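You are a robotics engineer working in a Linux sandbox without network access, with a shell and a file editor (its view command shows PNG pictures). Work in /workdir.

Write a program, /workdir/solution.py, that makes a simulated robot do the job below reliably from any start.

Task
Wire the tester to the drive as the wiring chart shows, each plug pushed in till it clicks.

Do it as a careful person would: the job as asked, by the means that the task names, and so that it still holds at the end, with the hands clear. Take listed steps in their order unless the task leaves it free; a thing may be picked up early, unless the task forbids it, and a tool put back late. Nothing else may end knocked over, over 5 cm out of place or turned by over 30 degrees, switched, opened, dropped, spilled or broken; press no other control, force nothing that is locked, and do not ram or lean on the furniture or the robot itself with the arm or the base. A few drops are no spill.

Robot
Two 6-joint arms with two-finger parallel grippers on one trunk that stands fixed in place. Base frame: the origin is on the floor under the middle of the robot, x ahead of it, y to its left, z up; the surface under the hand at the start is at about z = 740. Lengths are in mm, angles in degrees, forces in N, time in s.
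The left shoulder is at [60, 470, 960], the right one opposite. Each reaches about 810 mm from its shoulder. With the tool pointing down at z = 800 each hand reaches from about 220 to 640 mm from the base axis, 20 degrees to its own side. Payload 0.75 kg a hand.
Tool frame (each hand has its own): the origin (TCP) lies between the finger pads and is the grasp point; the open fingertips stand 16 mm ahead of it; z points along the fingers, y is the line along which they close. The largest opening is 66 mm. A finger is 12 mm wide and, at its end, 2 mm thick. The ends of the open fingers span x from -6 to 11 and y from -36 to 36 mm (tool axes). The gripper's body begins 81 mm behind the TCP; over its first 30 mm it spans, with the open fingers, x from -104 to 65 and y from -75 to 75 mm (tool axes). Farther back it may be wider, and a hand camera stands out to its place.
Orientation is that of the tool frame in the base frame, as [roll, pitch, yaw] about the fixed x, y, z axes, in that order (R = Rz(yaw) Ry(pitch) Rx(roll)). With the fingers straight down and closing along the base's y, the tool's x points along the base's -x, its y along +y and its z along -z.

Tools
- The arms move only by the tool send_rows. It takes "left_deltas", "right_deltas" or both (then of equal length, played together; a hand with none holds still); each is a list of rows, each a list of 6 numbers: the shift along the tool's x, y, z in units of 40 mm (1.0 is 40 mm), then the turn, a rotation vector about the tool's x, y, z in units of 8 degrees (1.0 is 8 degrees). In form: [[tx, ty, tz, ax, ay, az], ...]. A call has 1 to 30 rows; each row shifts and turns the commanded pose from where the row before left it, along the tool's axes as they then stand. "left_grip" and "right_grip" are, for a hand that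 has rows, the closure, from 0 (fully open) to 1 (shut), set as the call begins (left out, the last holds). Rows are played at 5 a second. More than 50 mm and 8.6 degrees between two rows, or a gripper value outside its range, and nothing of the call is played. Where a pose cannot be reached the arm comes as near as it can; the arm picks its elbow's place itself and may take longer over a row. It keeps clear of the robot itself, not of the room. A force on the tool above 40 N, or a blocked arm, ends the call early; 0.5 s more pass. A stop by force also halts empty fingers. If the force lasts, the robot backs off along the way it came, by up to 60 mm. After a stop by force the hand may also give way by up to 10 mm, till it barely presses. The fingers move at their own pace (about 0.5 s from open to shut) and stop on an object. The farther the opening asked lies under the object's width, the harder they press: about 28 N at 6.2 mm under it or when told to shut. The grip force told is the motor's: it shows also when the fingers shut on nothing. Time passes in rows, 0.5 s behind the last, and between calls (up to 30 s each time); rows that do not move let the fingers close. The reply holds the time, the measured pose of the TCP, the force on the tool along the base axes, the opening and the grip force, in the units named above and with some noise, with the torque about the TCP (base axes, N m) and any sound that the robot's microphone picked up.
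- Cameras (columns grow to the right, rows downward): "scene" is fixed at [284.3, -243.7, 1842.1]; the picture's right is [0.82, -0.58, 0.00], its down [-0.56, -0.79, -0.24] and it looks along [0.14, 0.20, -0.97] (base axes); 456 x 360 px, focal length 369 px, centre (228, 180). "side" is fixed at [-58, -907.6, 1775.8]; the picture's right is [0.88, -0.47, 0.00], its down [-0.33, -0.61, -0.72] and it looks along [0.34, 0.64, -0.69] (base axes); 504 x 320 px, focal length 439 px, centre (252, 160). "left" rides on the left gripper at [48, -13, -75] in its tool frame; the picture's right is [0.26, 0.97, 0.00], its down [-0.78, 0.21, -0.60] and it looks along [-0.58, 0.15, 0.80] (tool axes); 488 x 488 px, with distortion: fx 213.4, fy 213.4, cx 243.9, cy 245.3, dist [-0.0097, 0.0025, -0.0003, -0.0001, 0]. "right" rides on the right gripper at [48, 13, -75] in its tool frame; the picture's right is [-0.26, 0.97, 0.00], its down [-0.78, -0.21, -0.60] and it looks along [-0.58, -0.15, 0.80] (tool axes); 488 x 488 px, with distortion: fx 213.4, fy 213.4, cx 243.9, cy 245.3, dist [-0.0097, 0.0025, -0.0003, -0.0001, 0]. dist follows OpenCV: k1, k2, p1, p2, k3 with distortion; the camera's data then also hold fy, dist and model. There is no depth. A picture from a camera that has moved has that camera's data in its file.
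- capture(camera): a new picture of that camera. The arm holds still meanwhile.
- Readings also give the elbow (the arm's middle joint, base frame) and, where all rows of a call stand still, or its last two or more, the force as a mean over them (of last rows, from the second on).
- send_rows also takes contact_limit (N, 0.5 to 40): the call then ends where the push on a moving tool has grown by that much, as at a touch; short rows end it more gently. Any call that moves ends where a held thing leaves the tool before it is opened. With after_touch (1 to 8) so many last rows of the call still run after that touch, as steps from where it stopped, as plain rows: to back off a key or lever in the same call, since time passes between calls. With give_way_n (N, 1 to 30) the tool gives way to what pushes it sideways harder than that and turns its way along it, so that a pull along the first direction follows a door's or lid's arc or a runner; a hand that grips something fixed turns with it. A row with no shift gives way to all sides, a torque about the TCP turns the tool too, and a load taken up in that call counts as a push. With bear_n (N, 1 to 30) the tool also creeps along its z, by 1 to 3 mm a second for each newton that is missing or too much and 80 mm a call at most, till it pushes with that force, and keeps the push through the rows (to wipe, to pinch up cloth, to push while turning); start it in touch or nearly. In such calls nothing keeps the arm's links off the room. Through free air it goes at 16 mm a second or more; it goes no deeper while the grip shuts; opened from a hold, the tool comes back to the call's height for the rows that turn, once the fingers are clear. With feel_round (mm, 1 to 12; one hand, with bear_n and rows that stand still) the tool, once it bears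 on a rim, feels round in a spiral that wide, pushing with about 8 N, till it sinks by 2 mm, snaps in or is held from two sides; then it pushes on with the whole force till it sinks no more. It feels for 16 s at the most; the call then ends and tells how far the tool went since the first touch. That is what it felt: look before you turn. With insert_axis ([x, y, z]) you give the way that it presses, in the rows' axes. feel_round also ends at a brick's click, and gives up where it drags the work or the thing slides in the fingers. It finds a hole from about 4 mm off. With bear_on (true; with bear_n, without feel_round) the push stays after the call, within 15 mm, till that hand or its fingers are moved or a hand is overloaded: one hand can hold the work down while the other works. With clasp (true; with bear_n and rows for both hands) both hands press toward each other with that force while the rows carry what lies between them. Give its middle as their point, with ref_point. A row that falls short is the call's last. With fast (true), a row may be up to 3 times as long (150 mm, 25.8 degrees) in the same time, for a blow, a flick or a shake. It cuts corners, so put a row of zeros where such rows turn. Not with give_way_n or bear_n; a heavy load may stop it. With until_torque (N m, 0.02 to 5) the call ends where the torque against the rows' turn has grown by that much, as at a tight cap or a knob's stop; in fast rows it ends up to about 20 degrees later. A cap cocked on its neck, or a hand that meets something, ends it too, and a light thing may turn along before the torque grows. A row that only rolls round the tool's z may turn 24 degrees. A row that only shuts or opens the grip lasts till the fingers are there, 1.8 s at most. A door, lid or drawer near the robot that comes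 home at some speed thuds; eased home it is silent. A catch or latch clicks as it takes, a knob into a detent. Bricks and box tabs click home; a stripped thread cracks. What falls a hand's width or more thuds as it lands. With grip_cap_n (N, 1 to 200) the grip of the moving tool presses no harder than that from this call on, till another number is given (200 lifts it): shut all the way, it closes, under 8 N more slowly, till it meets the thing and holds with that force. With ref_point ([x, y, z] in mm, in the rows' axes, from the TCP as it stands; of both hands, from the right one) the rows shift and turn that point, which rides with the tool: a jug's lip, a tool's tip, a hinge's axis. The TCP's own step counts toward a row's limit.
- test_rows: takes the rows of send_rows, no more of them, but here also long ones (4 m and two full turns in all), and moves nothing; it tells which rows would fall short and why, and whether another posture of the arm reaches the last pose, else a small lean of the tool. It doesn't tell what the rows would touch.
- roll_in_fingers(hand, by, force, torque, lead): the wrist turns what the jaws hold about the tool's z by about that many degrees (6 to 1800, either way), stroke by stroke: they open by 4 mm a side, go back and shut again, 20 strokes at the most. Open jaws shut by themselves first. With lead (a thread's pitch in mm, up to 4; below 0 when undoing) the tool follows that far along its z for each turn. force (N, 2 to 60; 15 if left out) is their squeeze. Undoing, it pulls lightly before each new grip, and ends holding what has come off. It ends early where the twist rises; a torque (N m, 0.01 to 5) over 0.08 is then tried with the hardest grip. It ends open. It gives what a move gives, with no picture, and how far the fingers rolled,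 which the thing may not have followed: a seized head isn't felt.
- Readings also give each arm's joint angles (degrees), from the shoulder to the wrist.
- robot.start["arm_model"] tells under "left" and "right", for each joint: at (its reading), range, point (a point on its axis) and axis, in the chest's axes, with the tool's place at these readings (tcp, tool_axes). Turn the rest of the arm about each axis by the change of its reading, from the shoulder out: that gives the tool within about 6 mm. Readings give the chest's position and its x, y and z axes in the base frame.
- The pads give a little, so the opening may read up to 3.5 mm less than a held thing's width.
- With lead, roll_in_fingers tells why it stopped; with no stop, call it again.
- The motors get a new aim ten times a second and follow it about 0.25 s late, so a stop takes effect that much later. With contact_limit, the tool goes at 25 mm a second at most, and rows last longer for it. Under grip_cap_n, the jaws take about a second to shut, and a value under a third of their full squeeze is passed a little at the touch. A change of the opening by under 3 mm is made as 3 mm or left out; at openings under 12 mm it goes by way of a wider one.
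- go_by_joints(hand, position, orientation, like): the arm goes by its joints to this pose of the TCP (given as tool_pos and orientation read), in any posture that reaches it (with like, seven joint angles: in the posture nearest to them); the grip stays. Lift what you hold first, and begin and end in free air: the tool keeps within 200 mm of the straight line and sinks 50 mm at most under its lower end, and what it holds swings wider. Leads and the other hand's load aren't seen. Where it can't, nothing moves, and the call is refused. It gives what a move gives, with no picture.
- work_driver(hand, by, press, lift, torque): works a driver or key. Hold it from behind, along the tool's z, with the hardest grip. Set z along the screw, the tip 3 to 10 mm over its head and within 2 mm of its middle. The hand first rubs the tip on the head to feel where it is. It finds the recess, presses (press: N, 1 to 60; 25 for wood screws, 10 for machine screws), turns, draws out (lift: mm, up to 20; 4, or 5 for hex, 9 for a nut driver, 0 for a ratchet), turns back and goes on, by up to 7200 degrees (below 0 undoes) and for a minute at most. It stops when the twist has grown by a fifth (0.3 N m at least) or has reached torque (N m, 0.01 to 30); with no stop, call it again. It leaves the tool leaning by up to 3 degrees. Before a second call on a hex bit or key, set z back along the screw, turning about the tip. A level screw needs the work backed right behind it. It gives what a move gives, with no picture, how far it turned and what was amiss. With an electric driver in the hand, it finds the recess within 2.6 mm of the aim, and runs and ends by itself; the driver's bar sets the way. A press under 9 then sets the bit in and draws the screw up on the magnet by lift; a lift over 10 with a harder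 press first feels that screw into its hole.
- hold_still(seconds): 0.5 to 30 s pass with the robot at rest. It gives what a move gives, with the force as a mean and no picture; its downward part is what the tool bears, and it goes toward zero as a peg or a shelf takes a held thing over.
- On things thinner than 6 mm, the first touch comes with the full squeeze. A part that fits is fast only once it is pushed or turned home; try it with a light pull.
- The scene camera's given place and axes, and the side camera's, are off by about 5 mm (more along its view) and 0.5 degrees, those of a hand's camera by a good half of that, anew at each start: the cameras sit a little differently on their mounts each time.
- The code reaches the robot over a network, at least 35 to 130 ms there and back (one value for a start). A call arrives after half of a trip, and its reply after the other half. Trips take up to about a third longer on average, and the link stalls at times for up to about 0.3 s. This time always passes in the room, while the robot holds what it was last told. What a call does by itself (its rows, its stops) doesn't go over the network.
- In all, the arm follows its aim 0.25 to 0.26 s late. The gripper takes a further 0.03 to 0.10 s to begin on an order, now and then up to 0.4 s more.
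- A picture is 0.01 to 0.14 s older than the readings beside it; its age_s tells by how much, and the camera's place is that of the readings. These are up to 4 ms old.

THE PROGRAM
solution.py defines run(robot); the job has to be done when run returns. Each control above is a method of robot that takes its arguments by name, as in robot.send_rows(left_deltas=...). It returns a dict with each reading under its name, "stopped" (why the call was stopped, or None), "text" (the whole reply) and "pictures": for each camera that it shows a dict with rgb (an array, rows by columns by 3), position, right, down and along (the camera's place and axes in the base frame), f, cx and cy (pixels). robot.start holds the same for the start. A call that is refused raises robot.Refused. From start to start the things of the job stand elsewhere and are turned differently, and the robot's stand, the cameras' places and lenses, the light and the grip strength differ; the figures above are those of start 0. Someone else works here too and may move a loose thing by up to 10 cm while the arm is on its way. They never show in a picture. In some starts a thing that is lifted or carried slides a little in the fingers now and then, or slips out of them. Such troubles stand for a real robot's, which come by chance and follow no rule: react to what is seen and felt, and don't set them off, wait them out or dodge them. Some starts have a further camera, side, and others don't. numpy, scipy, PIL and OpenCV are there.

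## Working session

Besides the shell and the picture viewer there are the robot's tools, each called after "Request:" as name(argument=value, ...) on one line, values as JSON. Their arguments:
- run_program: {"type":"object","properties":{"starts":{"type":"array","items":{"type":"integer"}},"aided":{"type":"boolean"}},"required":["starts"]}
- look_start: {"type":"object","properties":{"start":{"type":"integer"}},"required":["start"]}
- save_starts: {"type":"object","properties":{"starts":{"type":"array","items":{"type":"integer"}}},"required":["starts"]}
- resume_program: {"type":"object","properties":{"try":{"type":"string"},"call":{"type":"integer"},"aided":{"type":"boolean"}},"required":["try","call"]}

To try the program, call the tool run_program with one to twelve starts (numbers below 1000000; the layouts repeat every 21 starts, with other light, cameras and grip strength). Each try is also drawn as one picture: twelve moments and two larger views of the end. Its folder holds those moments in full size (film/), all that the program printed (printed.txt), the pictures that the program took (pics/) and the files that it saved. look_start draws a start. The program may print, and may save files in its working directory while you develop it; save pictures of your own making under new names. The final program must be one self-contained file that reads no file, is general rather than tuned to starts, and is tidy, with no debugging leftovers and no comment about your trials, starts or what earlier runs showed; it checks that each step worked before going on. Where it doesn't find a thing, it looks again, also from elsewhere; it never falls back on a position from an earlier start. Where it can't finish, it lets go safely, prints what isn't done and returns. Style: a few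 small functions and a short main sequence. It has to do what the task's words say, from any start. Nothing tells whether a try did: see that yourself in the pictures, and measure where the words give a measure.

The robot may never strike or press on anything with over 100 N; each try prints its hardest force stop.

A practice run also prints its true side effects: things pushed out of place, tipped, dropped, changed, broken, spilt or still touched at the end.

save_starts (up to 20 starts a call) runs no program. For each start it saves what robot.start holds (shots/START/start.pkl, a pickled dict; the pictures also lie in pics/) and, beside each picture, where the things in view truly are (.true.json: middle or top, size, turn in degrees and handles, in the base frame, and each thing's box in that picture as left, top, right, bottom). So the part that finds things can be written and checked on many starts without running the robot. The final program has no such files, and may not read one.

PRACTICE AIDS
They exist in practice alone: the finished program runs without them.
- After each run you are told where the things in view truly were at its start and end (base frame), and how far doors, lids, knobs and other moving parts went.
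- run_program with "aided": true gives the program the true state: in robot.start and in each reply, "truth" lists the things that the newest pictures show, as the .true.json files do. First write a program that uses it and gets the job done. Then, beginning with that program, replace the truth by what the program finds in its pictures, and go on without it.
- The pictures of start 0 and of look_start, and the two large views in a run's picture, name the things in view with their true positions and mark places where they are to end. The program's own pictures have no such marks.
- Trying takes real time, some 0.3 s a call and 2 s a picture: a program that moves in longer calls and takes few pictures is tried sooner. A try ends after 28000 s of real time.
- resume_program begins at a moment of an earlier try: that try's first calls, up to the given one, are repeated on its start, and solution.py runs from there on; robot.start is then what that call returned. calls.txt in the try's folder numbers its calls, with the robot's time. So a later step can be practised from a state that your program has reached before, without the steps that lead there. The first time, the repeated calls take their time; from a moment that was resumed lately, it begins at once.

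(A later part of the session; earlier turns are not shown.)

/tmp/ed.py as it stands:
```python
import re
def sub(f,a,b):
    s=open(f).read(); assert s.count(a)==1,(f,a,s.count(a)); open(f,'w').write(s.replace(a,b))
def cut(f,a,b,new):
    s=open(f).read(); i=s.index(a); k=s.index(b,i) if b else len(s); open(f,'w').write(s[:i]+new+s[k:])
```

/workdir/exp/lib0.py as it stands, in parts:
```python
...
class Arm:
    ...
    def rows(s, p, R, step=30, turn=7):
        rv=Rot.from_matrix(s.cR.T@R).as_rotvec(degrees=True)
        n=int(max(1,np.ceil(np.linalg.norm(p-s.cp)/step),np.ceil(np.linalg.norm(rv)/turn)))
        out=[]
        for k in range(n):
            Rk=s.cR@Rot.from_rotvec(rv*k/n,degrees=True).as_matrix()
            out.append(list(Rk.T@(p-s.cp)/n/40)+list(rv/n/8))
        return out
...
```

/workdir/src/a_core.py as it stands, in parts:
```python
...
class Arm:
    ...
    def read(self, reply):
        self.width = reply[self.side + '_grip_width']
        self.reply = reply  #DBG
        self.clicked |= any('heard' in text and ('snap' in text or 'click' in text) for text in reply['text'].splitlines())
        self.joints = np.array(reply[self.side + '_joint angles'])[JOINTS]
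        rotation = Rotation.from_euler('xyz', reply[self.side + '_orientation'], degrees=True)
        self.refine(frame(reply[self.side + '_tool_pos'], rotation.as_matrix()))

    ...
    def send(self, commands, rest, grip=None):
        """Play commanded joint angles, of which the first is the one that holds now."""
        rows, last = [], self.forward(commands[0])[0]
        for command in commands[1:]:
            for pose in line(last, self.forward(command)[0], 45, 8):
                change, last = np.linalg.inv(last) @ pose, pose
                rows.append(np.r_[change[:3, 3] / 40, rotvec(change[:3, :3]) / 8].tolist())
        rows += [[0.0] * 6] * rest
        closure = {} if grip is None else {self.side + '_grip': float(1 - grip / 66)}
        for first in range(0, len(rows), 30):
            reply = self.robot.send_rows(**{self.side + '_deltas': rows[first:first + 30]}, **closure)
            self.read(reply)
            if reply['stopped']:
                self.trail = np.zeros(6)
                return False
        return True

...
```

```bash
cd /workdir; cat src/b_calib.py src/c_sockets.py src/d_chart.py src/e_survey.py; cat exp/dbg.py; cat exp/bad.py; cat off.py
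```

```text
# ---------------------------------------------------------------- calibration

ERROR_SPREAD = np.array([2, 1, 1, 4, 2, 4] + [2.0] * 3 + [0.35] * 3 + [0.8] * 3)


def matched_rays(first, second):
    """Rays, in each camera's axes, to features that both pictures show."""
    for picture in (first, second):
        if picture.features is None:
            finder = cv2.SIFT_create(1200, contrastThreshold=0.015, enable_precise_upscale=True)
            spots, looks = finder.detectAndCompute(cv2.normalize(picture.grey, None, 0, 255, cv2.NORM_MINMAX),
                                                   picture.clear(7))
            picture.features = np.array([spot.pt for spot in spots]), looks
    if min(len(first.features[0]), len(second.features[0])) < 15:
        return None
    pairs = cv2.BFMatcher().knnMatch(first.features[1], second.features[1], k=2)
    pairs = np.array([(a.queryIdx, a.trainIdx) for a, b in pairs if a.distance < 0.68 * b.distance])
    if len(pairs) < 15:
        return None
    here, there = first.rays(first.features[0][pairs[:, 0]]), second.rays(second.features[0][pairs[:, 1]])
    agree = cv2.findEssentialMat(here[:, :2] / here[:, 2:], there[:, :2] / there[:, 2:], np.eye(3),
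                                 cv2.RANSAC, 0.999, 0.004)[1]
    if agree is None or agree.sum() < 12:
        return None
    return here[agree.ravel() > 0], there[agree.ravel() > 0]


def calibrate(arms, pictures):
    """Set the arms' errors so that the rays to the same feature meet. Returns the points where they do."""
    found = [(i, k, matched_rays(pictures[i], pictures[k]))
             for i, k in itertools.combinations(range(len(pictures)), 2)]
    found = [(i, k, *rays) for i, k, rays in found if rays is not None]
    one, other = (np.concatenate([np.full(len(pair[2]), pair[n]) for pair in found]) for n in (0, 1))
    here, there = (np.concatenate([pair[n] for pair in found]) for n in (2, 3))
    weight = np.concatenate([np.full(len(pair[2]), (1 + len(pair[2]) / 15) ** -0.5) for pair in found])

    def sights(errors):
        for arm, own in zip(arms, errors.reshape(2, -1)):
            arm.errors = own * ERROR_SPREAD
        cameras = np.array([picture.camera() for picture in pictures])
        return (cameras[one, :3, 3], cameras[other, :3, 3] - cameras[one, :3, 3],
                np.einsum('nij,nj->ni', cameras[one, :3, :3], here),
                np.einsum('nij,nj->ni', cameras[other, :3, :3], there))

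    def misses(errors):
        _, base, a, b = sights(errors)
        across_a, across_b = np.cross(base, a), np.cross(base, b)
        size = np.sqrt((across_a ** 2 + across_b ** 2).sum(1) + 25)
        return pictures[0].matrix[0, 0] * (across_a * b).sum(1) / size

    errors = np.concatenate([arm.errors / ERROR_SPREAD for arm in arms])
    for tolerance in (30, 10, 4, 2, 1, 0.6, 0.4, 0.4, 0.4):
        miss = misses(errors)
        trust = weight / np.hypot(miss, tolerance) * 1.5
        slopes = np.transpose([(misses(errors + step) - miss) * trust / 1e-3 for step in 1e-3 * np.eye(30)])
        errors = errors - np.linalg.solve(slopes.T @ slopes + np.eye(30), slopes.T @ (miss * trust) + errors)
    eye, base, a, b = sights(errors)
    normal = np.cross(a, b)
    points = eye + a * ((np.cross(base, b) * normal).sum(1) / (normal ** 2).sum(1))[:, None]
    return points[(np.abs(misses(errors)) < 0.7) & (np.linalg.norm(normal, axis=1) > 0.15)]


# ---------------------------------------------------------------- sockets

TABLE_Z = 740.0
# Brightness of a socket from its middle outward: hole, lip, lead-in, ring, panel.
SOCKET_RADII = [0, 4.3, 4.9, 5.5, 6.2, 8.1, 8.8, 10.7, 11.4, 20]
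SOCKET_SHADES = [0, 0, 0.7, 0.7, 0.3, 0.3, 1, 1, 0.3, 0.3]


def sheet(centre, right, down, width, height, step):
    """A grid of 3D points on a plane, as the pixels of a flat view of it."""
    across, along = (step * (np.arange(2 * n + 1) - n) for n in (round(width / step / 2), round(height / step / 2)))
    return centre + across[None, :, None] * right + along[:, None, None] * down


def socket_pattern(half, step):
    """A socket seen from the front, on a square of 2 * half + 1 pixels."""
    radii = np.hypot(*np.ogrid[-4 * half:4 * half + 1, -4 * half:4 * half + 1]) * step / 4
    shades = np.interp(radii, SOCKET_RADII, SOCKET_SHADES).astype(np.float32)
    return ndimage.gaussian_filter(shades, 2 / step)[::4, ::4]


def socket_likeness(picture, points, pattern):
    """How much the picture looks like a socket at each point of a sheet; NaN where it is hidden."""
    flat, seen = picture.sample(picture.grey, points)
    likeness = np.pad(cv2.matchTemplate(flat, pattern, cv2.TM_CCOEFF_NORMED), len(pattern) // 2)
    return np.where(ndimage.minimum_filter(seen, len(pattern) - 2, mode='constant'), likeness, np.nan)


def sweep_for_sockets(pictures):
    """Rough places of the sockets: where upright planes, swept across the bench, show one in all pictures."""
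    found, pattern = [], socket_pattern(9, 1.5)
    for x in np.arange(440, 660, 4.0):
        points = sheet([x, -50, TABLE_Z + 50], [0, -1, 0], -UP, 1100, 90, 1.5)
        each = np.array([socket_likeness(p, points, pattern) for p in pictures if p.camera()[0, 3] < x - 60])
        score = np.nansum(each, 0) / (np.isfinite(each).sum(0) + 2)
        peaks = (score == ndimage.maximum_filter(score, 9)) & (score > 0.2)
        found += zip(score[peaks], points[peaks])
    places = []
    for _, point in sorted(found, key=lambda pair: -pair[0]):
        if all(np.hypot(*(point - other)[:2] * [0.3, 1]) > 25 for other in places):
            places.append(point)
    return places


def socket_rows(places):
    """The two best rows of evenly spaced sockets among the places, the left one first."""
    places, rows = np.array(places), []
    for first, last in itertools.combinations(places, 2):
        row = np.linspace(first, last, 5)
        gaps = np.linalg.norm((row[:, None] - places) * [0.4, 1, 1], axis=2).min(1)
        if 120 < abs(first[1] - last[1]) < 220 and abs(first[2] - last[2]) < 6 and (gaps < 5).sum() >= 4:
            rows.append((np.minimum(gaps, 10).sum(), row[np.argsort(-row[:, 1])]))
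    best = []
    for _, row in sorted(rows, key=lambda pair: pair[0]):
        if all(abs(row[2, 1] - other[2, 1]) > 180 for other in best):
            best.append(row)
    return sorted(best[:2], key=lambda row: -row[2, 1])


def inward_of(row):
    return unit(np.cross(row[0] - row[-1], UP))


def sight_socket(picture, centre, inward, visible=0.9):
    """Where on its panel, near centre, one picture shows at least that share of a socket, or None."""
    step, right = 0.25, np.cross(inward, UP)
    for reach in (7.0, 1.5):
        flat, seen = picture.sample(picture.grey, sheet(centre, right, -UP, 26, 26, step))
        if seen.mean() < visible:
            return None
        pattern = socket_pattern(len(flat) // 2 + round(reach / step), step)
        likeness = np.nan_to_num(cv2.matchTemplate(pattern, flat, cv2.TM_CCOEFF_NORMED, mask=np.uint8(seen)))
        peak = ndimage.center_of_mass(np.maximum(likeness - likeness.max() + 0.02, 0))
        down, across = (len(likeness) // 2 - np.array(peak)) * step
        centre = centre + across * right - down * UP
    return centre if likeness.max() > 0.6 else None


def locate_socket(pictures, centre, inward):
    """The point where the lines of sight to a socket meet, or None if too few pictures show it."""
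    for _ in range(2):
        eyes = [(p.camera()[:3, 3], p) for p in pictures]
        sights = [(eye, sight_socket(p, centre, inward)) for eye, p in eyes if unit(centre - eye) @ inward > 0.45]
        sights = [(eye, spot) for eye, spot in sights if spot is not None]
        if len(sights) < 3:
            return None
        across = np.array([(np.eye(3) - np.outer(unit(spot - eye), unit(spot - eye)))
                           / np.linalg.norm(spot - eye) ** 2 for eye, spot in sights])
        centre = np.linalg.solve(across.sum(0), np.einsum('nij,nj->i', across, [spot for _, spot in sights]))
    return centre


def refine_row(pictures, row):
    """The evenly spaced row through those of its sockets that can be located, or None."""
    found = [(k, locate_socket(pictures, socket, inward_of(row))) for k, socket in enumerate(row)]
    found = [(k, socket) for k, socket in found if socket is not None]
    if len(found) < 3:
        return None
    pitch, first = np.polyfit(*zip(*found), 1)
    return first + np.arange(len(row))[:, None] * pitch


# ---------------------------------------------------------------- wiring chart

def chart_plane(points, behind):
    """Middle and normal of the leaning plane behind the sockets that holds the most feature points."""
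    offset = points - behind
    points = points[(offset[:, 0] > 120) & (offset[:, 0] < 500) & (abs(offset[:, 1]) < 450) & (offset[:, 2] > -20)]
    best = np.zeros(len(points), bool)
    for trio in points[np.random.default_rng(0).integers(len(points), size=(1500, 3))]:
        normal = np.cross(trio[1] - trio[0], trio[2] - trio[0])
        size = np.linalg.norm(normal)
        if abs(normal[0]) > 0.7 * size > 0:
            best = max(best, abs((points - trio[0]) @ normal) < 3 * size, key=np.sum)
    middle = points[best].mean(0)
    normal = np.linalg.svd(points[best] - middle, full_matrices=False)[2][2]
    return middle, normal * np.sign(normal[0])


def flat_view(pictures, points, shade):
    """The pictures blended on a sheet, near ones counting most; each is scaled so that this percentile is 1."""
    total, weights = 0, 1e-30
    for picture in pictures:
        flat, seen = picture.sample(picture.rgb, points)
        if seen.mean() > 0.2:
            weight = seen[..., None] * np.linalg.norm(points - picture.camera()[:3, 3], axis=2, keepdims=True) ** -8
            total, weights = total + weight * flat / np.percentile(flat[seen], shade, axis=0), weights + weight
    return np.where(weights > 1e-29, total / weights, 1.0).astype(np.float32)


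def word(ink):
    """The lettering in a strip, stretched to a fixed size, as a unit vector."""
    parts, _ = ndimage.label(ink > 0.45 * np.percentile(ink, 97))
    cut = np.r_[parts[0], parts[-1], parts[:, 0], parts[:, -1], 0]
    down, across = np.nonzero(~np.isin(parts, cut))
    if len(down) < 20:
        return np.zeros(64 * 16)
    crop = cv2.resize(ink[down.min():down.max() + 1, across.min():across.max() + 1], (64, 16), interpolation=cv2.INTER_AREA)
    crop = cv2.GaussianBlur(crop, (0, 0), 1.0)
    return unit((crop - crop.mean()).ravel())


def chart_rows(pictures, middle, normal):
    """Each row of the chart from the top down: the lead's colour and the words at its two ends."""
    right = unit(np.cross(normal, UP))
    flat = flat_view(pictures, sheet(middle, right, np.cross(normal, right), 560, 460, 1.0), 75)
    paper = cv2.morphologyEx(flat, cv2.MORPH_CLOSE, np.ones((35, 35)))
    ink = 1 - (flat / cv2.blur(paper, (15, 15))).min(2)
    bars, _ = ndimage.label(cv2.morphologyEx(ink, cv2.MORPH_OPEN, np.ones((3, 61))) > 0.3)
    rows = []
    for number, (high, wide) in enumerate(ndimage.find_objects(bars), 1):
        y, left, right = (high.start + high.stop) // 2, wide.start, wide.stop
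        if 130 < right - left < 260 and high.stop - high.start < 25 and 85 < left < right < 500 and 25 < y < 435:
            colour = np.median(flat[y - 1:y + 2, left:right], axis=(0, 1)) / np.median(paper[y, left:right], axis=0)
            rows.append((colour, word(ink[y - 24:y + 24, left - 85:left - 3]), word(ink[y - 24:y + 24, right + 3:right + 125])))
    return rows


def label(pictures, socket, inward):
    """The word above a socket."""
    near = [p for p in pictures if unit(socket - p.camera()[:3, 3]) @ inward > 0.6]
    points = sheet(socket + 23 * UP, np.cross(inward, UP), -UP, 42, 18, 0.25)
    return word(flat_view(near, points, 30).mean(2) - 1)


def read_chart(pictures, chart, rows):
    """The leads' colours and the lead for each socket, or None if a word can't be made out."""
    lines = chart_rows([p for p in pictures if p.camera()[2, 3] > rows[0][0, 2] + 150], *chart)
    if len(lines) != len(rows[0]):
        return None
    colours, *words = (np.array(column) for column in zip(*lines))
    leads = []
    for row, ends in zip(rows, words):
        likeness = np.array([label(pictures, socket, inward_of(row)) for socket in row]) @ ends.T
        sockets, own = linear_sum_assignment(-likeness)
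        if likeness[sockets, own].min() < 0.5:
            return None
        leads += list(own)
    return colours, np.array(leads)


# ---------------------------------------------------------------- survey

# Places of the left hand (x, y, z, yaw, tilt); the right hand's are their mirror images about MIRROR_Y.
TOP_VIEWS = [(360, 460, 980, 0, -20), (360, 300, 980, 0, 10), (360, 140, 980, 0, -20), (380, 100, 980, -30, 15)]
SURVEY_VIEWS = TOP_VIEWS + [
    (420, 95, 1040, 0, 45), (400, 125, 900, 0, 20), (430, 75, 860, 10, 30), (440, 255, 870, -25, 20),
    (340, 335, 920, -35, 25), (340, 185, 840, 0, 15), (380, 95, 900, 40, 15), (400, 215, 900, 75, 5),
    (350, 265, 860, 90, 25)]
MIRROR_Y = -65
ELSEWHERE = [(0, 0, 0), (-60, 50, -50), (-15, -45, 30), (-60, -20, -50)]  # shifts of the views when looking again
SOCKET_HEIGHT = 44.0
# Room taken by the tester or the drive, round its middle socket: the panel, and what rises behind it.
HOUSING = np.array([((0, -116, -60), (200, 116, 52)), ((30, -116, -60), (200, 116, 88))])


class Bench:
    """The sockets (the tester's first), the lead that each takes, and which have their plug."""

    def __init__(self, rows, colours, leads):
        self.sockets = [frame(socket, np.transpose([inward_of(row), np.cross(UP, inward_of(row)), UP]))
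                        for row in rows for socket in row]
        self.table = np.mean(rows, (0, 1))[2] - SOCKET_HEIGHT
        self.colours, self.leads, self.filled = colours, leads, np.zeros(len(leads), bool)
        self.clicked = {}                        # by socket that was tried: whether its plug clicked
        self.stuck = {}                          # by socket: the plug that sits in it without being home
        self.loose = []                          # the plugs that were last seen on the table
        self.put_by = None                       # the socket whose plug the last job laid down
        self.failures = []                       # where plugs lay when a job with them failed
        self.misses = np.zeros(len(leads), int)  # how many jobs failed, for each socket
        self.idle = 0                            # how often no job was found
        self.dice = np.random.default_rng(0)

    def open_sockets(self, lead):
        return np.flatnonzero((self.leads == lead) & ~self.occupied())

    def occupied(self):
        return self.filled | np.isin(range(len(self.leads)), list(self.stuck))

    def failures_at(self, plug):
        return sum(np.linalg.norm((plug - other)[:3, 3]) < 20 for other in self.failures)

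    def gaps(self, points):
        """How near the points come to the housings, and to a plug in each of the sockets."""
        local = np.array([(points - socket[:3, 3]) @ socket[:3, :3] for socket in self.sockets])
        housings = min(np.linalg.norm(local[2::5] - np.clip(local[2::5], *box), axis=2).min() for box in HOUSING)
        return housings, np.linalg.norm(local - np.clip(local, (-60, 0, 0), 0), axis=2).min(1) - 7.5


def park(arm):
    return arm.move(hand_pose((300, 420 * arm.sign, 1000)), grip=66)


def tour(arm, poses):
    """Pictures from those of the poses that the arm reaches."""
    pictures = [arm.look() for pose in poses if arm.move(pose, rest=3, grip=66)]
    park(arm)
    return pictures


def mirrored(arm, views, shift):
    return [frame(shift) @ hand_pose((x, MIRROR_Y + arm.sign * y, z), arm.sign * yaw, tilt)
            for x, y, z, yaw, tilt in views]


def close_views(arm, row, chart, shift):
    """A view of each socket of a row, then one of the chart."""
    views = []
    for socket in row:
        way = socket - arm.pivots[0]
        yaw = np.degrees(np.arctan2(way[1], way[0])) * 0.55
        views.append(hand_pose(socket + 35 * UP - turn(yaw * UP) @ [65, 0, 0], yaw, 15))
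    above = hand_pose(row[2] + [-100, 0, 200], 0, 20)
    facing = hand_pose(chart + [-300, 130 * arm.sign, 160] + shift, -23 * arm.sign, 50)
    return views + [above, facing]


def survey(arms):
    """Calibrate both arms, find the sockets and read the chart. Returns the bench, or None."""
    pictures = []
    for arm in arms:
        park(arm)
    for shift in ELSEWHERE:
        pictures = pictures[-12:] + [p for arm in arms for p in tour(arm, mirrored(arm, SURVEY_VIEWS, shift))]
        landmarks = calibrate(arms, pictures)
        rows = socket_rows(sweep_for_sockets(pictures))
        if len(rows) < 2:
            continue
        chart = chart_plane(landmarks, np.mean(rows, (0, 1)))
        pictures += [p for arm, row in zip(arms, rows) for p in tour(arm, close_views(arm, row, chart[0], shift))]
        landmarks = calibrate(arms, pictures)
        rows = [refine_row(pictures, row) for row in rows]
        if all(row is not None for row in rows):
            wiring = read_chart(pictures, chart_plane(landmarks, np.mean(rows, (0, 1))), rows)
            if wiring:
                return Bench(rows, *wiring)
    return None


import pickle, time, traceback
np.set_printoptions(precision=1, suppress=True, linewidth=200)
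DBG=dict(log=[],notes=[],lines=[],t0=time.time())
NAMES=['orange','green','black','yellow','purple']
def say(*a):
    l=' '.join(str(x) for x in a); DBG['lines'].append(l); open('trace.txt','a').write(l+'\n')
class Rec:
    def __init__(s, robot): s.r=robot; s.start=robot.start; s.Refused=robot.Refused
    def __getattr__(s,name):
        f=getattr(s.r,name)
        def g(**k):
            r=f(**k); DBG['log'].append((name,k,r))
            ex=[l for l in r['text'].split('\n') if l.startswith(('heard','stopped'))]
            if ex and ex!=['heard: snap']: say('   !! call',len(DBG['log']),' | '.join(ex)[:170])
            return r
        return g
def ang(P): return np.degrees([np.arctan2(P[1,0],P[0,0]),-np.arcsin(P[2,0])])
def hl(H): return np.array([H[0,3],H[2,3],np.degrees(np.arctan2(H[2,0],-H[0,0]))])
def tru(lead,near):
    for n,k,r in DBG['log'][::-1]:
        if n=='capture':
            T=[t for t in r.get('truth') or [] if t['name']==NAMES[lead]+' plug']
            if not T: return ''
            t=min(T,key=lambda t:np.linalg.norm(np.array(t['centre'])-near)); return f"true-est {np.array(t['centre'])-near} tilt {t['tilt']}"
def trace(tag,*a):
    n=len(DBG['log'])
    if tag=='job':
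        j,b=a; DBG['bench']=b
        if j is None: say('no job',b.filled*1); return
        w=lambda w: w and (w.arm.side,w.tilt,w.roll)
        say(f'JOB call {n} {NAMES[b.leads[j.socket]]} s{j.socket} cost {j.cost:.1f}',w(j.taking),w(j.seating),'at',j.plug[:3,3],ang(j.plug),'loose',len(b.loose))
        DBG['notes'].append((n,tag,j._replace(taking=w(j.taking),seating=w(j.seating)),b.filled.copy()))
    elif tag=='lead':
        sp,c,w,s=a; say('  lead',len(sp),c,w and (w.arm.side,w.roll),None if s is None else s[:3,3]); DBG['notes'].append((n,tag,s))
    elif tag=='follow': say('  follow',a[0][:3,3],'%.2f'%a[1].match(a[0]),a[1].shows(a[0]),len(a[2]))
    elif tag=='wide': say('  wide',a[0].width)
    elif tag=='short': say('  short',(a[0].pose()-a[1])[:3,3])
    elif tag=='check':
        s,home,P,ps,there,b=a; d=(P-home)[:3,3]
        DBG['notes'].append((n,tag,s,bool(b.filled[s]),there,d,[p.match(P) for p in ps],[p.share[p.near(P,0)].mean() if p.near(P,0).any() else 0 for p in ps]))
        if there!=b.filled[s] or (there and abs(d[0])>3): say('  check',s,'filled',b.filled[s],'there',there,d,np.round([p.match(P) for p in ps],2).tolist())
    elif tag=='drawn': say('  drawn',a[1],a[0].width)
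    elif tag=='hover':
        P,m,j,b=a; say('  hover',P[:3,3]-j.plug[:3,3],'h%.1f'%(P[2,3]-b.table),ang(P),'%.2f'%m,tru(b.leads[j.socket],place(P,(3.5,0,0)))); DBG['notes'].append((n,tag,P,m))
    elif tag=='grip':
        H,arm,T=a; say('  grip w',arm.width,arm.reply[arm.side+'_finger_force'],'hold',hl(H),'y%.1f'%H[1,3],'err',(arm.pose()-T)[:3,3]); DBG['notes'].append((n,tag,H,arm.joints))
    elif tag=='sight':
        H,S,m,mouth,so,j=a; say('  sight hold',hl(S)-hl(H),'y%.1f'%S[1,3],'%.2f'%m,'mouth',None if mouth is None else mouth-so[:3,3],tru(DBG['bench'].leads[j.socket],place(j.taking.arm.pose()@S,(3.5,0,0)))); DBG['notes'].append((n,tag,H,S,m,mouth))
    elif tag in('touch','push'):
        f,arm,H,aim=a; t=(place(arm.pose()@H,(TIP,0,0))-aim[:3,3]); DBG['notes'].append((n,tag,f,arm.joints,H,aim))
        F=np.array(arm.reply.get(arm.side+'_mean force',arm.reply[arm.side+'_ft_force']))
        if tag=='touch':
            DBG['t']=([] if f==16 else DBG['t'])+[t]; DBG['p']=[]
            if f==-2: say('  touch',*DBG['t'][2:])
        else:
            DBG['p'].append('%d:%.1f'%(f,t[0])); DBG['last']=(t,F)
_push=push_home
def push_home(*a):
    r=_push(*a); say('   push',r,*DBG['p'],*DBG.get('last',())); return r
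_survey=survey
def survey(arms):
    DBG['arms']=arms; b=_survey(arms)
    if b is not None:
        say('survey calls',len(DBG['log']),'real %.0f'%(time.time()-DBG['t0']),b.leads,b.sockets[0][:3,3],b.sockets[9][:3,3])
        DBG['cal']=dict(err=[a.errors for a in arms],mount=[a.mount for a in arms],bench=__import__('copy').deepcopy(b.__dict__),calls=len(DBG['log']))
    return b
_run=run
def run(robot):
    try: _run(Rec(robot))
    except Exception: say(traceback.format_exc()); print(traceback.format_exc()[-600:])
    finally:
        pickle.dump(dict(start=robot.start,log=DBG['log'],notes=[(n[0],n[1],tuple(n[2]),n[3]) if n[1]=='job' else n for n in DBG['notes']],cal=DBG.get('cal')),open('log.pkl','wb'))
        L=DBG['lines']; print('filled',int(DBG['bench'].filled.sum()) if 'bench' in DBG else 0,'jobs',sum(l.startswith('JOB') for l in L),'pushes',sum(l.startswith('   push') for l in L),'ok',sum(l.startswith('   push True') for l in L),'events',sum('!!' in l for l in L),'real %.0f'%(time.time()-DBG['t0']))
import sys,re,glob
# print the jobs that did not go straight to a click
for run in sys.argv[1:]:
  for d in sorted(glob.glob(f'/workdir/runs/{run}*/trace.txt')):
    T=open(d).read(); print('==',d.split('/')[3])
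    for j in re.split(r'\n(?=JOB)',T)[1:]:
        relay=re.search(r"\) None at",j)
        if '!!' in j or 'push False' in j or 'short' in j or 'check' in j or 'no job' in j or ('push True' not in j and not (relay and 'grip w 1' in j)):
            j=re.sub(r"'|true-est|loose \d+|JOB call |stopped in row \d+|\(the readings.*|; the commanded.*",'',j); j=re.sub(r'\n  touch[^\n]*','',j); j=re.sub(r' +',' ',j).replace('[ ','[').replace(' ]',']')
            j=re.sub(r'push True.*','push True',j); j=re.sub(r'(sight.*mouth (None|\[.*?\])).*',r'\1',j); j=re.sub(r'(hover.*\] \d\.\d\d) \[.*\] tilt',r'\1 t',j)
            print(j.replace('\n',' |').strip()[:900])
import sys,pickle,glob,time,json,numpy as np
from tools import *
G={}
def loadsrc():
    src=''.join(open(f).read() for f in sorted(glob.glob('/workdir/src/*.py')))
    open('/tmp/allsrc.py','w').write(src); exec(compile(src,'/tmp/allsrc.py','exec'),G); return G
globals().update({k:v for k,v in loadsrc().items() if not k.startswith('__')})
np.set_printoptions(precision=2,suppress=True,linewidth=180)
class R_: pass
def replay(run):
    D=pickle.load(open(f'/workdir/runs/{run}/log.pkl','rb')); r=R_(); r.start=D['start']
    arms=[Arm(r,s) for s in ('left','right')]; pics=[]
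    for n,(name,k,rep) in enumerate(D['log']):
        if name=='capture':
            c=k['camera']
            if c in('left','right'):
                p=Picture(arms[c=='right'],rep['pictures'][c]); p.call=n; p.truth=rep.get('truth'); pics.append(p)
        elif 'left_tool_pos' in rep:
            for a in arms: a.read(rep)
    return arms,pics,D
def truth(s):
    T={}
    for f in glob.glob(f'/workdir/shots/{s}/pics/*.true.json'):
        for t in json.load(open(f))['things']:
            if 'plug' in t['name']: T[(t['name'].split()[0],t['centre'][1]>-50)]=np.array(t['centre'])
    return T
def surveyed(run):
    arms,pics,D=replay(run); C=D['notes'][0]
    for a,e,m in zip(arms,C["err"],C["mount"]): a.errors,a.mount=e,m
    return arms,pics,D,C
SURV={1:'016_start1',**{s:f'017_start{s}' for s in (0,2,3,4,5,6,7,8,9,10)}}
def showpatch(picture,centre,colour,plug=None,size=200):
    P=Patch(picture,centre,colour); px=picture.project(P.eye+100*P.rays).round().astype(int)
    c=picture.project(centre).round().astype(int); h=int(50/P.pixel)+1
    def crop(im): 
        im=np.pad(im,((h,h),(h,h))+((0,0),)*(im.ndim-2))[c[1]:c[1]+2*h+1,c[0]:c[0]+2*h+1]
        return cv2.resize(im,(size,size),interpolation=cv2.INTER_NEAREST)
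    S=np.zeros(picture.grey.shape+(3,))+[0,0,90]; S[px[:,1],px[:,0]]=P.share[:,None]*255
    if plug is not None: S[px[:,1],px[:,0],0]=P.expected(plug)[0]*255
    return np.vstack([crop(picture.rgb),crop(S)]).astype(np.uint8)
yw=lambda P: np.degrees(np.arctan2(P[1,0],P[0,0]))
names=['orange','green','black','yellow','purple']
def full(run):
    arms,pics,D=replay(run); C=D['cal']
    for a,e,m in zip(arms,C['err'],C['mount']): a.errors,a.mount=e,m
    b=Bench.__new__(Bench); b.__dict__.update(C['bench']); b.filled=np.zeros(10,bool); b.failures=[]; b.idle=0; b.put_by=None; b.stuck={}; b.clicked={}
    return arms,pics,D,b
class Pic0:
    def __init__(s,d): s.d=d; s.rgb=d['rgb']; s.matrix=d['K']; s.grey=s.rgb[...,0]
    def camera(s): return s.d['cam']
    def clear(s,m=1): return s.d['clear']
    project=Picture.project; rays=Picture.rays
pit=lambda P:-np.degrees(np.arcsin(P[2,0]))
def draw(p,P,raw=None):
    z=unit(P[:3,3]-p.eye); x=unit(P[:3,0]-z*(z@P[:3,0])); y=np.cross(z,x); dist=np.linalg.norm(P[:3,3]-p.eye)
    uv=np.c_[p.rays@x,p.rays@y]/(p.rays@z)[:,None]*dist
    im=np.zeros((170,330,3),np.uint8)+np.uint8([0,0,80]); e=p.expected(P)
    for (u,v),a,b in zip(uv,p.share,e):
        cv2.circle(im,(int(180+u*5),int(85+v*5)),3,(int(255*b),int(255*a),int(255*a)),-1)
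    return im
def sample0(self,image,points):
    pixels=self.project(points).astype(np.float32)
    return cv2.remap(image.astype(np.float32),pixels,None,cv2.INTER_LINEAR),cv2.remap(cv2.erode(self.d['clear'],np.ones((3,3)),borderValue=0),pixels,None,cv2.INTER_NEAREST)>0
Pic0.sample=sample0
def mkbench(d):
    b=Bench.__new__(Bench); b.__dict__.update(d); b.failures=[]; return b
def tr(truth,lead,near):
    T=[t for t in truth or [] if t['name']==names[lead]+' plug']
    return min(T,key=lambda t:np.linalg.norm(np.array(t['centre'])-near)) if T else None
```

```bash
cd /workdir; export OMP_NUM_THREADS=1; cat > /tmp/a.py <<'E'
import sys; sys.path.insert(0,'/tmp')
from ed import *
sub('src/a_core.py',"""            reply = self.robot.send_rows(**{self.side + '_deltas': rows[first:first + 30]}, **closure)
            self.read(reply)
""","""            try:
                reply = self.robot.send_rows(**{self.side + '_deltas': rows[first:first + 30]}, **closure)
            except self.robot.Refused:
                return False
            self.read(reply)
""")
E
python3 /tmp/a.py; ./build; cat exp/spot_test.py; ./py exp/spot_test.py 023_start58 023_start61 2>&1 | tail -20
```

```text
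1249 solution.py
from off import *
import os
# for each run: true loose plugs not found, and false candidates above the threshold
for run in sys.argv[1:]:
    arms,pics,D,b=full(run)
    jobs=[n for n in D['notes'] if n[1]=='job']; o=[]; low=[]
    for k in sorted({0,1,2,3,4,5,6,7,8,9}):
        if k>=len(jobs): continue
        n=jobs[k]; b.filled=n[3]; b.stuck={}
        ps=[p for p in pics if n[0]-24<=p.call<n[0] and p.call>=D['cal']['calls'] and p.camera()[2,3]>1000]
        for lead in range(5):
            if not len(b.open_sockets(lead)): continue
            sp=sorted([s for p in ps for s in spot_plugs(p,lead,b)],key=lambda s:-s[0])
            T={tuple(t['centre'][:2]) for p in ps for t in p.truth or [] if t['name']==names[lead]+' plug' and t['centre'][2]<765}
            th=0.55 if lead==2 else 0.8
            for t in T:
                m=max([m for m,P in sp if np.linalg.norm(P[:2,3]-t)<24]+[0])
                if m<th+0.05: o.append('j%d low %s(%.0f,%.0f)%.2f'%(k,names[lead][:3],*t,m))
            for m,P in sp:
                if all(np.linalg.norm(P[:2,3]-t)>24 for t in T): o.append('j%d FALSE %s(%.0f,%.0f)%.2f'%(k,names[lead][:3],*P[:2,3],m))
    print(run[4:],'; '.join(o)[:420],flush=True)
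start58 j1 low gre(366,59)0.00; j1 low bla(380,316)0.00; j1 low bla(181,-239)0.00; j1 FALSE bla(177,-214)0.75; j1 low yel(406,-405)0.00; j2 low bla(177,-240)0.00; j3 low ora(367,-470)0.00; j3 low bla(380,316)0.00; j3 low bla(176,-240)0.00; j3 FALSE bla(175,-206)0.75; j4 low bla(176,-240)0.00; j4 FALSE bla(176,-208)0.63; j5 low bla(380,316)0.00; j5 low bla(176,-241)0.00; j5 FALSE bla(175,-211)0.73
start61 j0 low bla(181,-290)0.55; j1 low yel(386,-307)0.00; j3 low ora(333,166)0.00; j3 low ora(343,-449)0.00; j3 low yel(470,289)0.00; j3 low yel(394,-321)0.00; j3 low pur(303,-408)0.00; j4 low bla(181,-290)0.57; j5 low ora(342,-386)0.00; j5 low yel(391,-315)0.00; j6 low yel(391,-315)0.82; j7 low yel(391,-315)0.00; j8 low bla(181,-290)0.58; j8 low yel(391,-315)0.85; j9 low yel(403,-394)0.00
```

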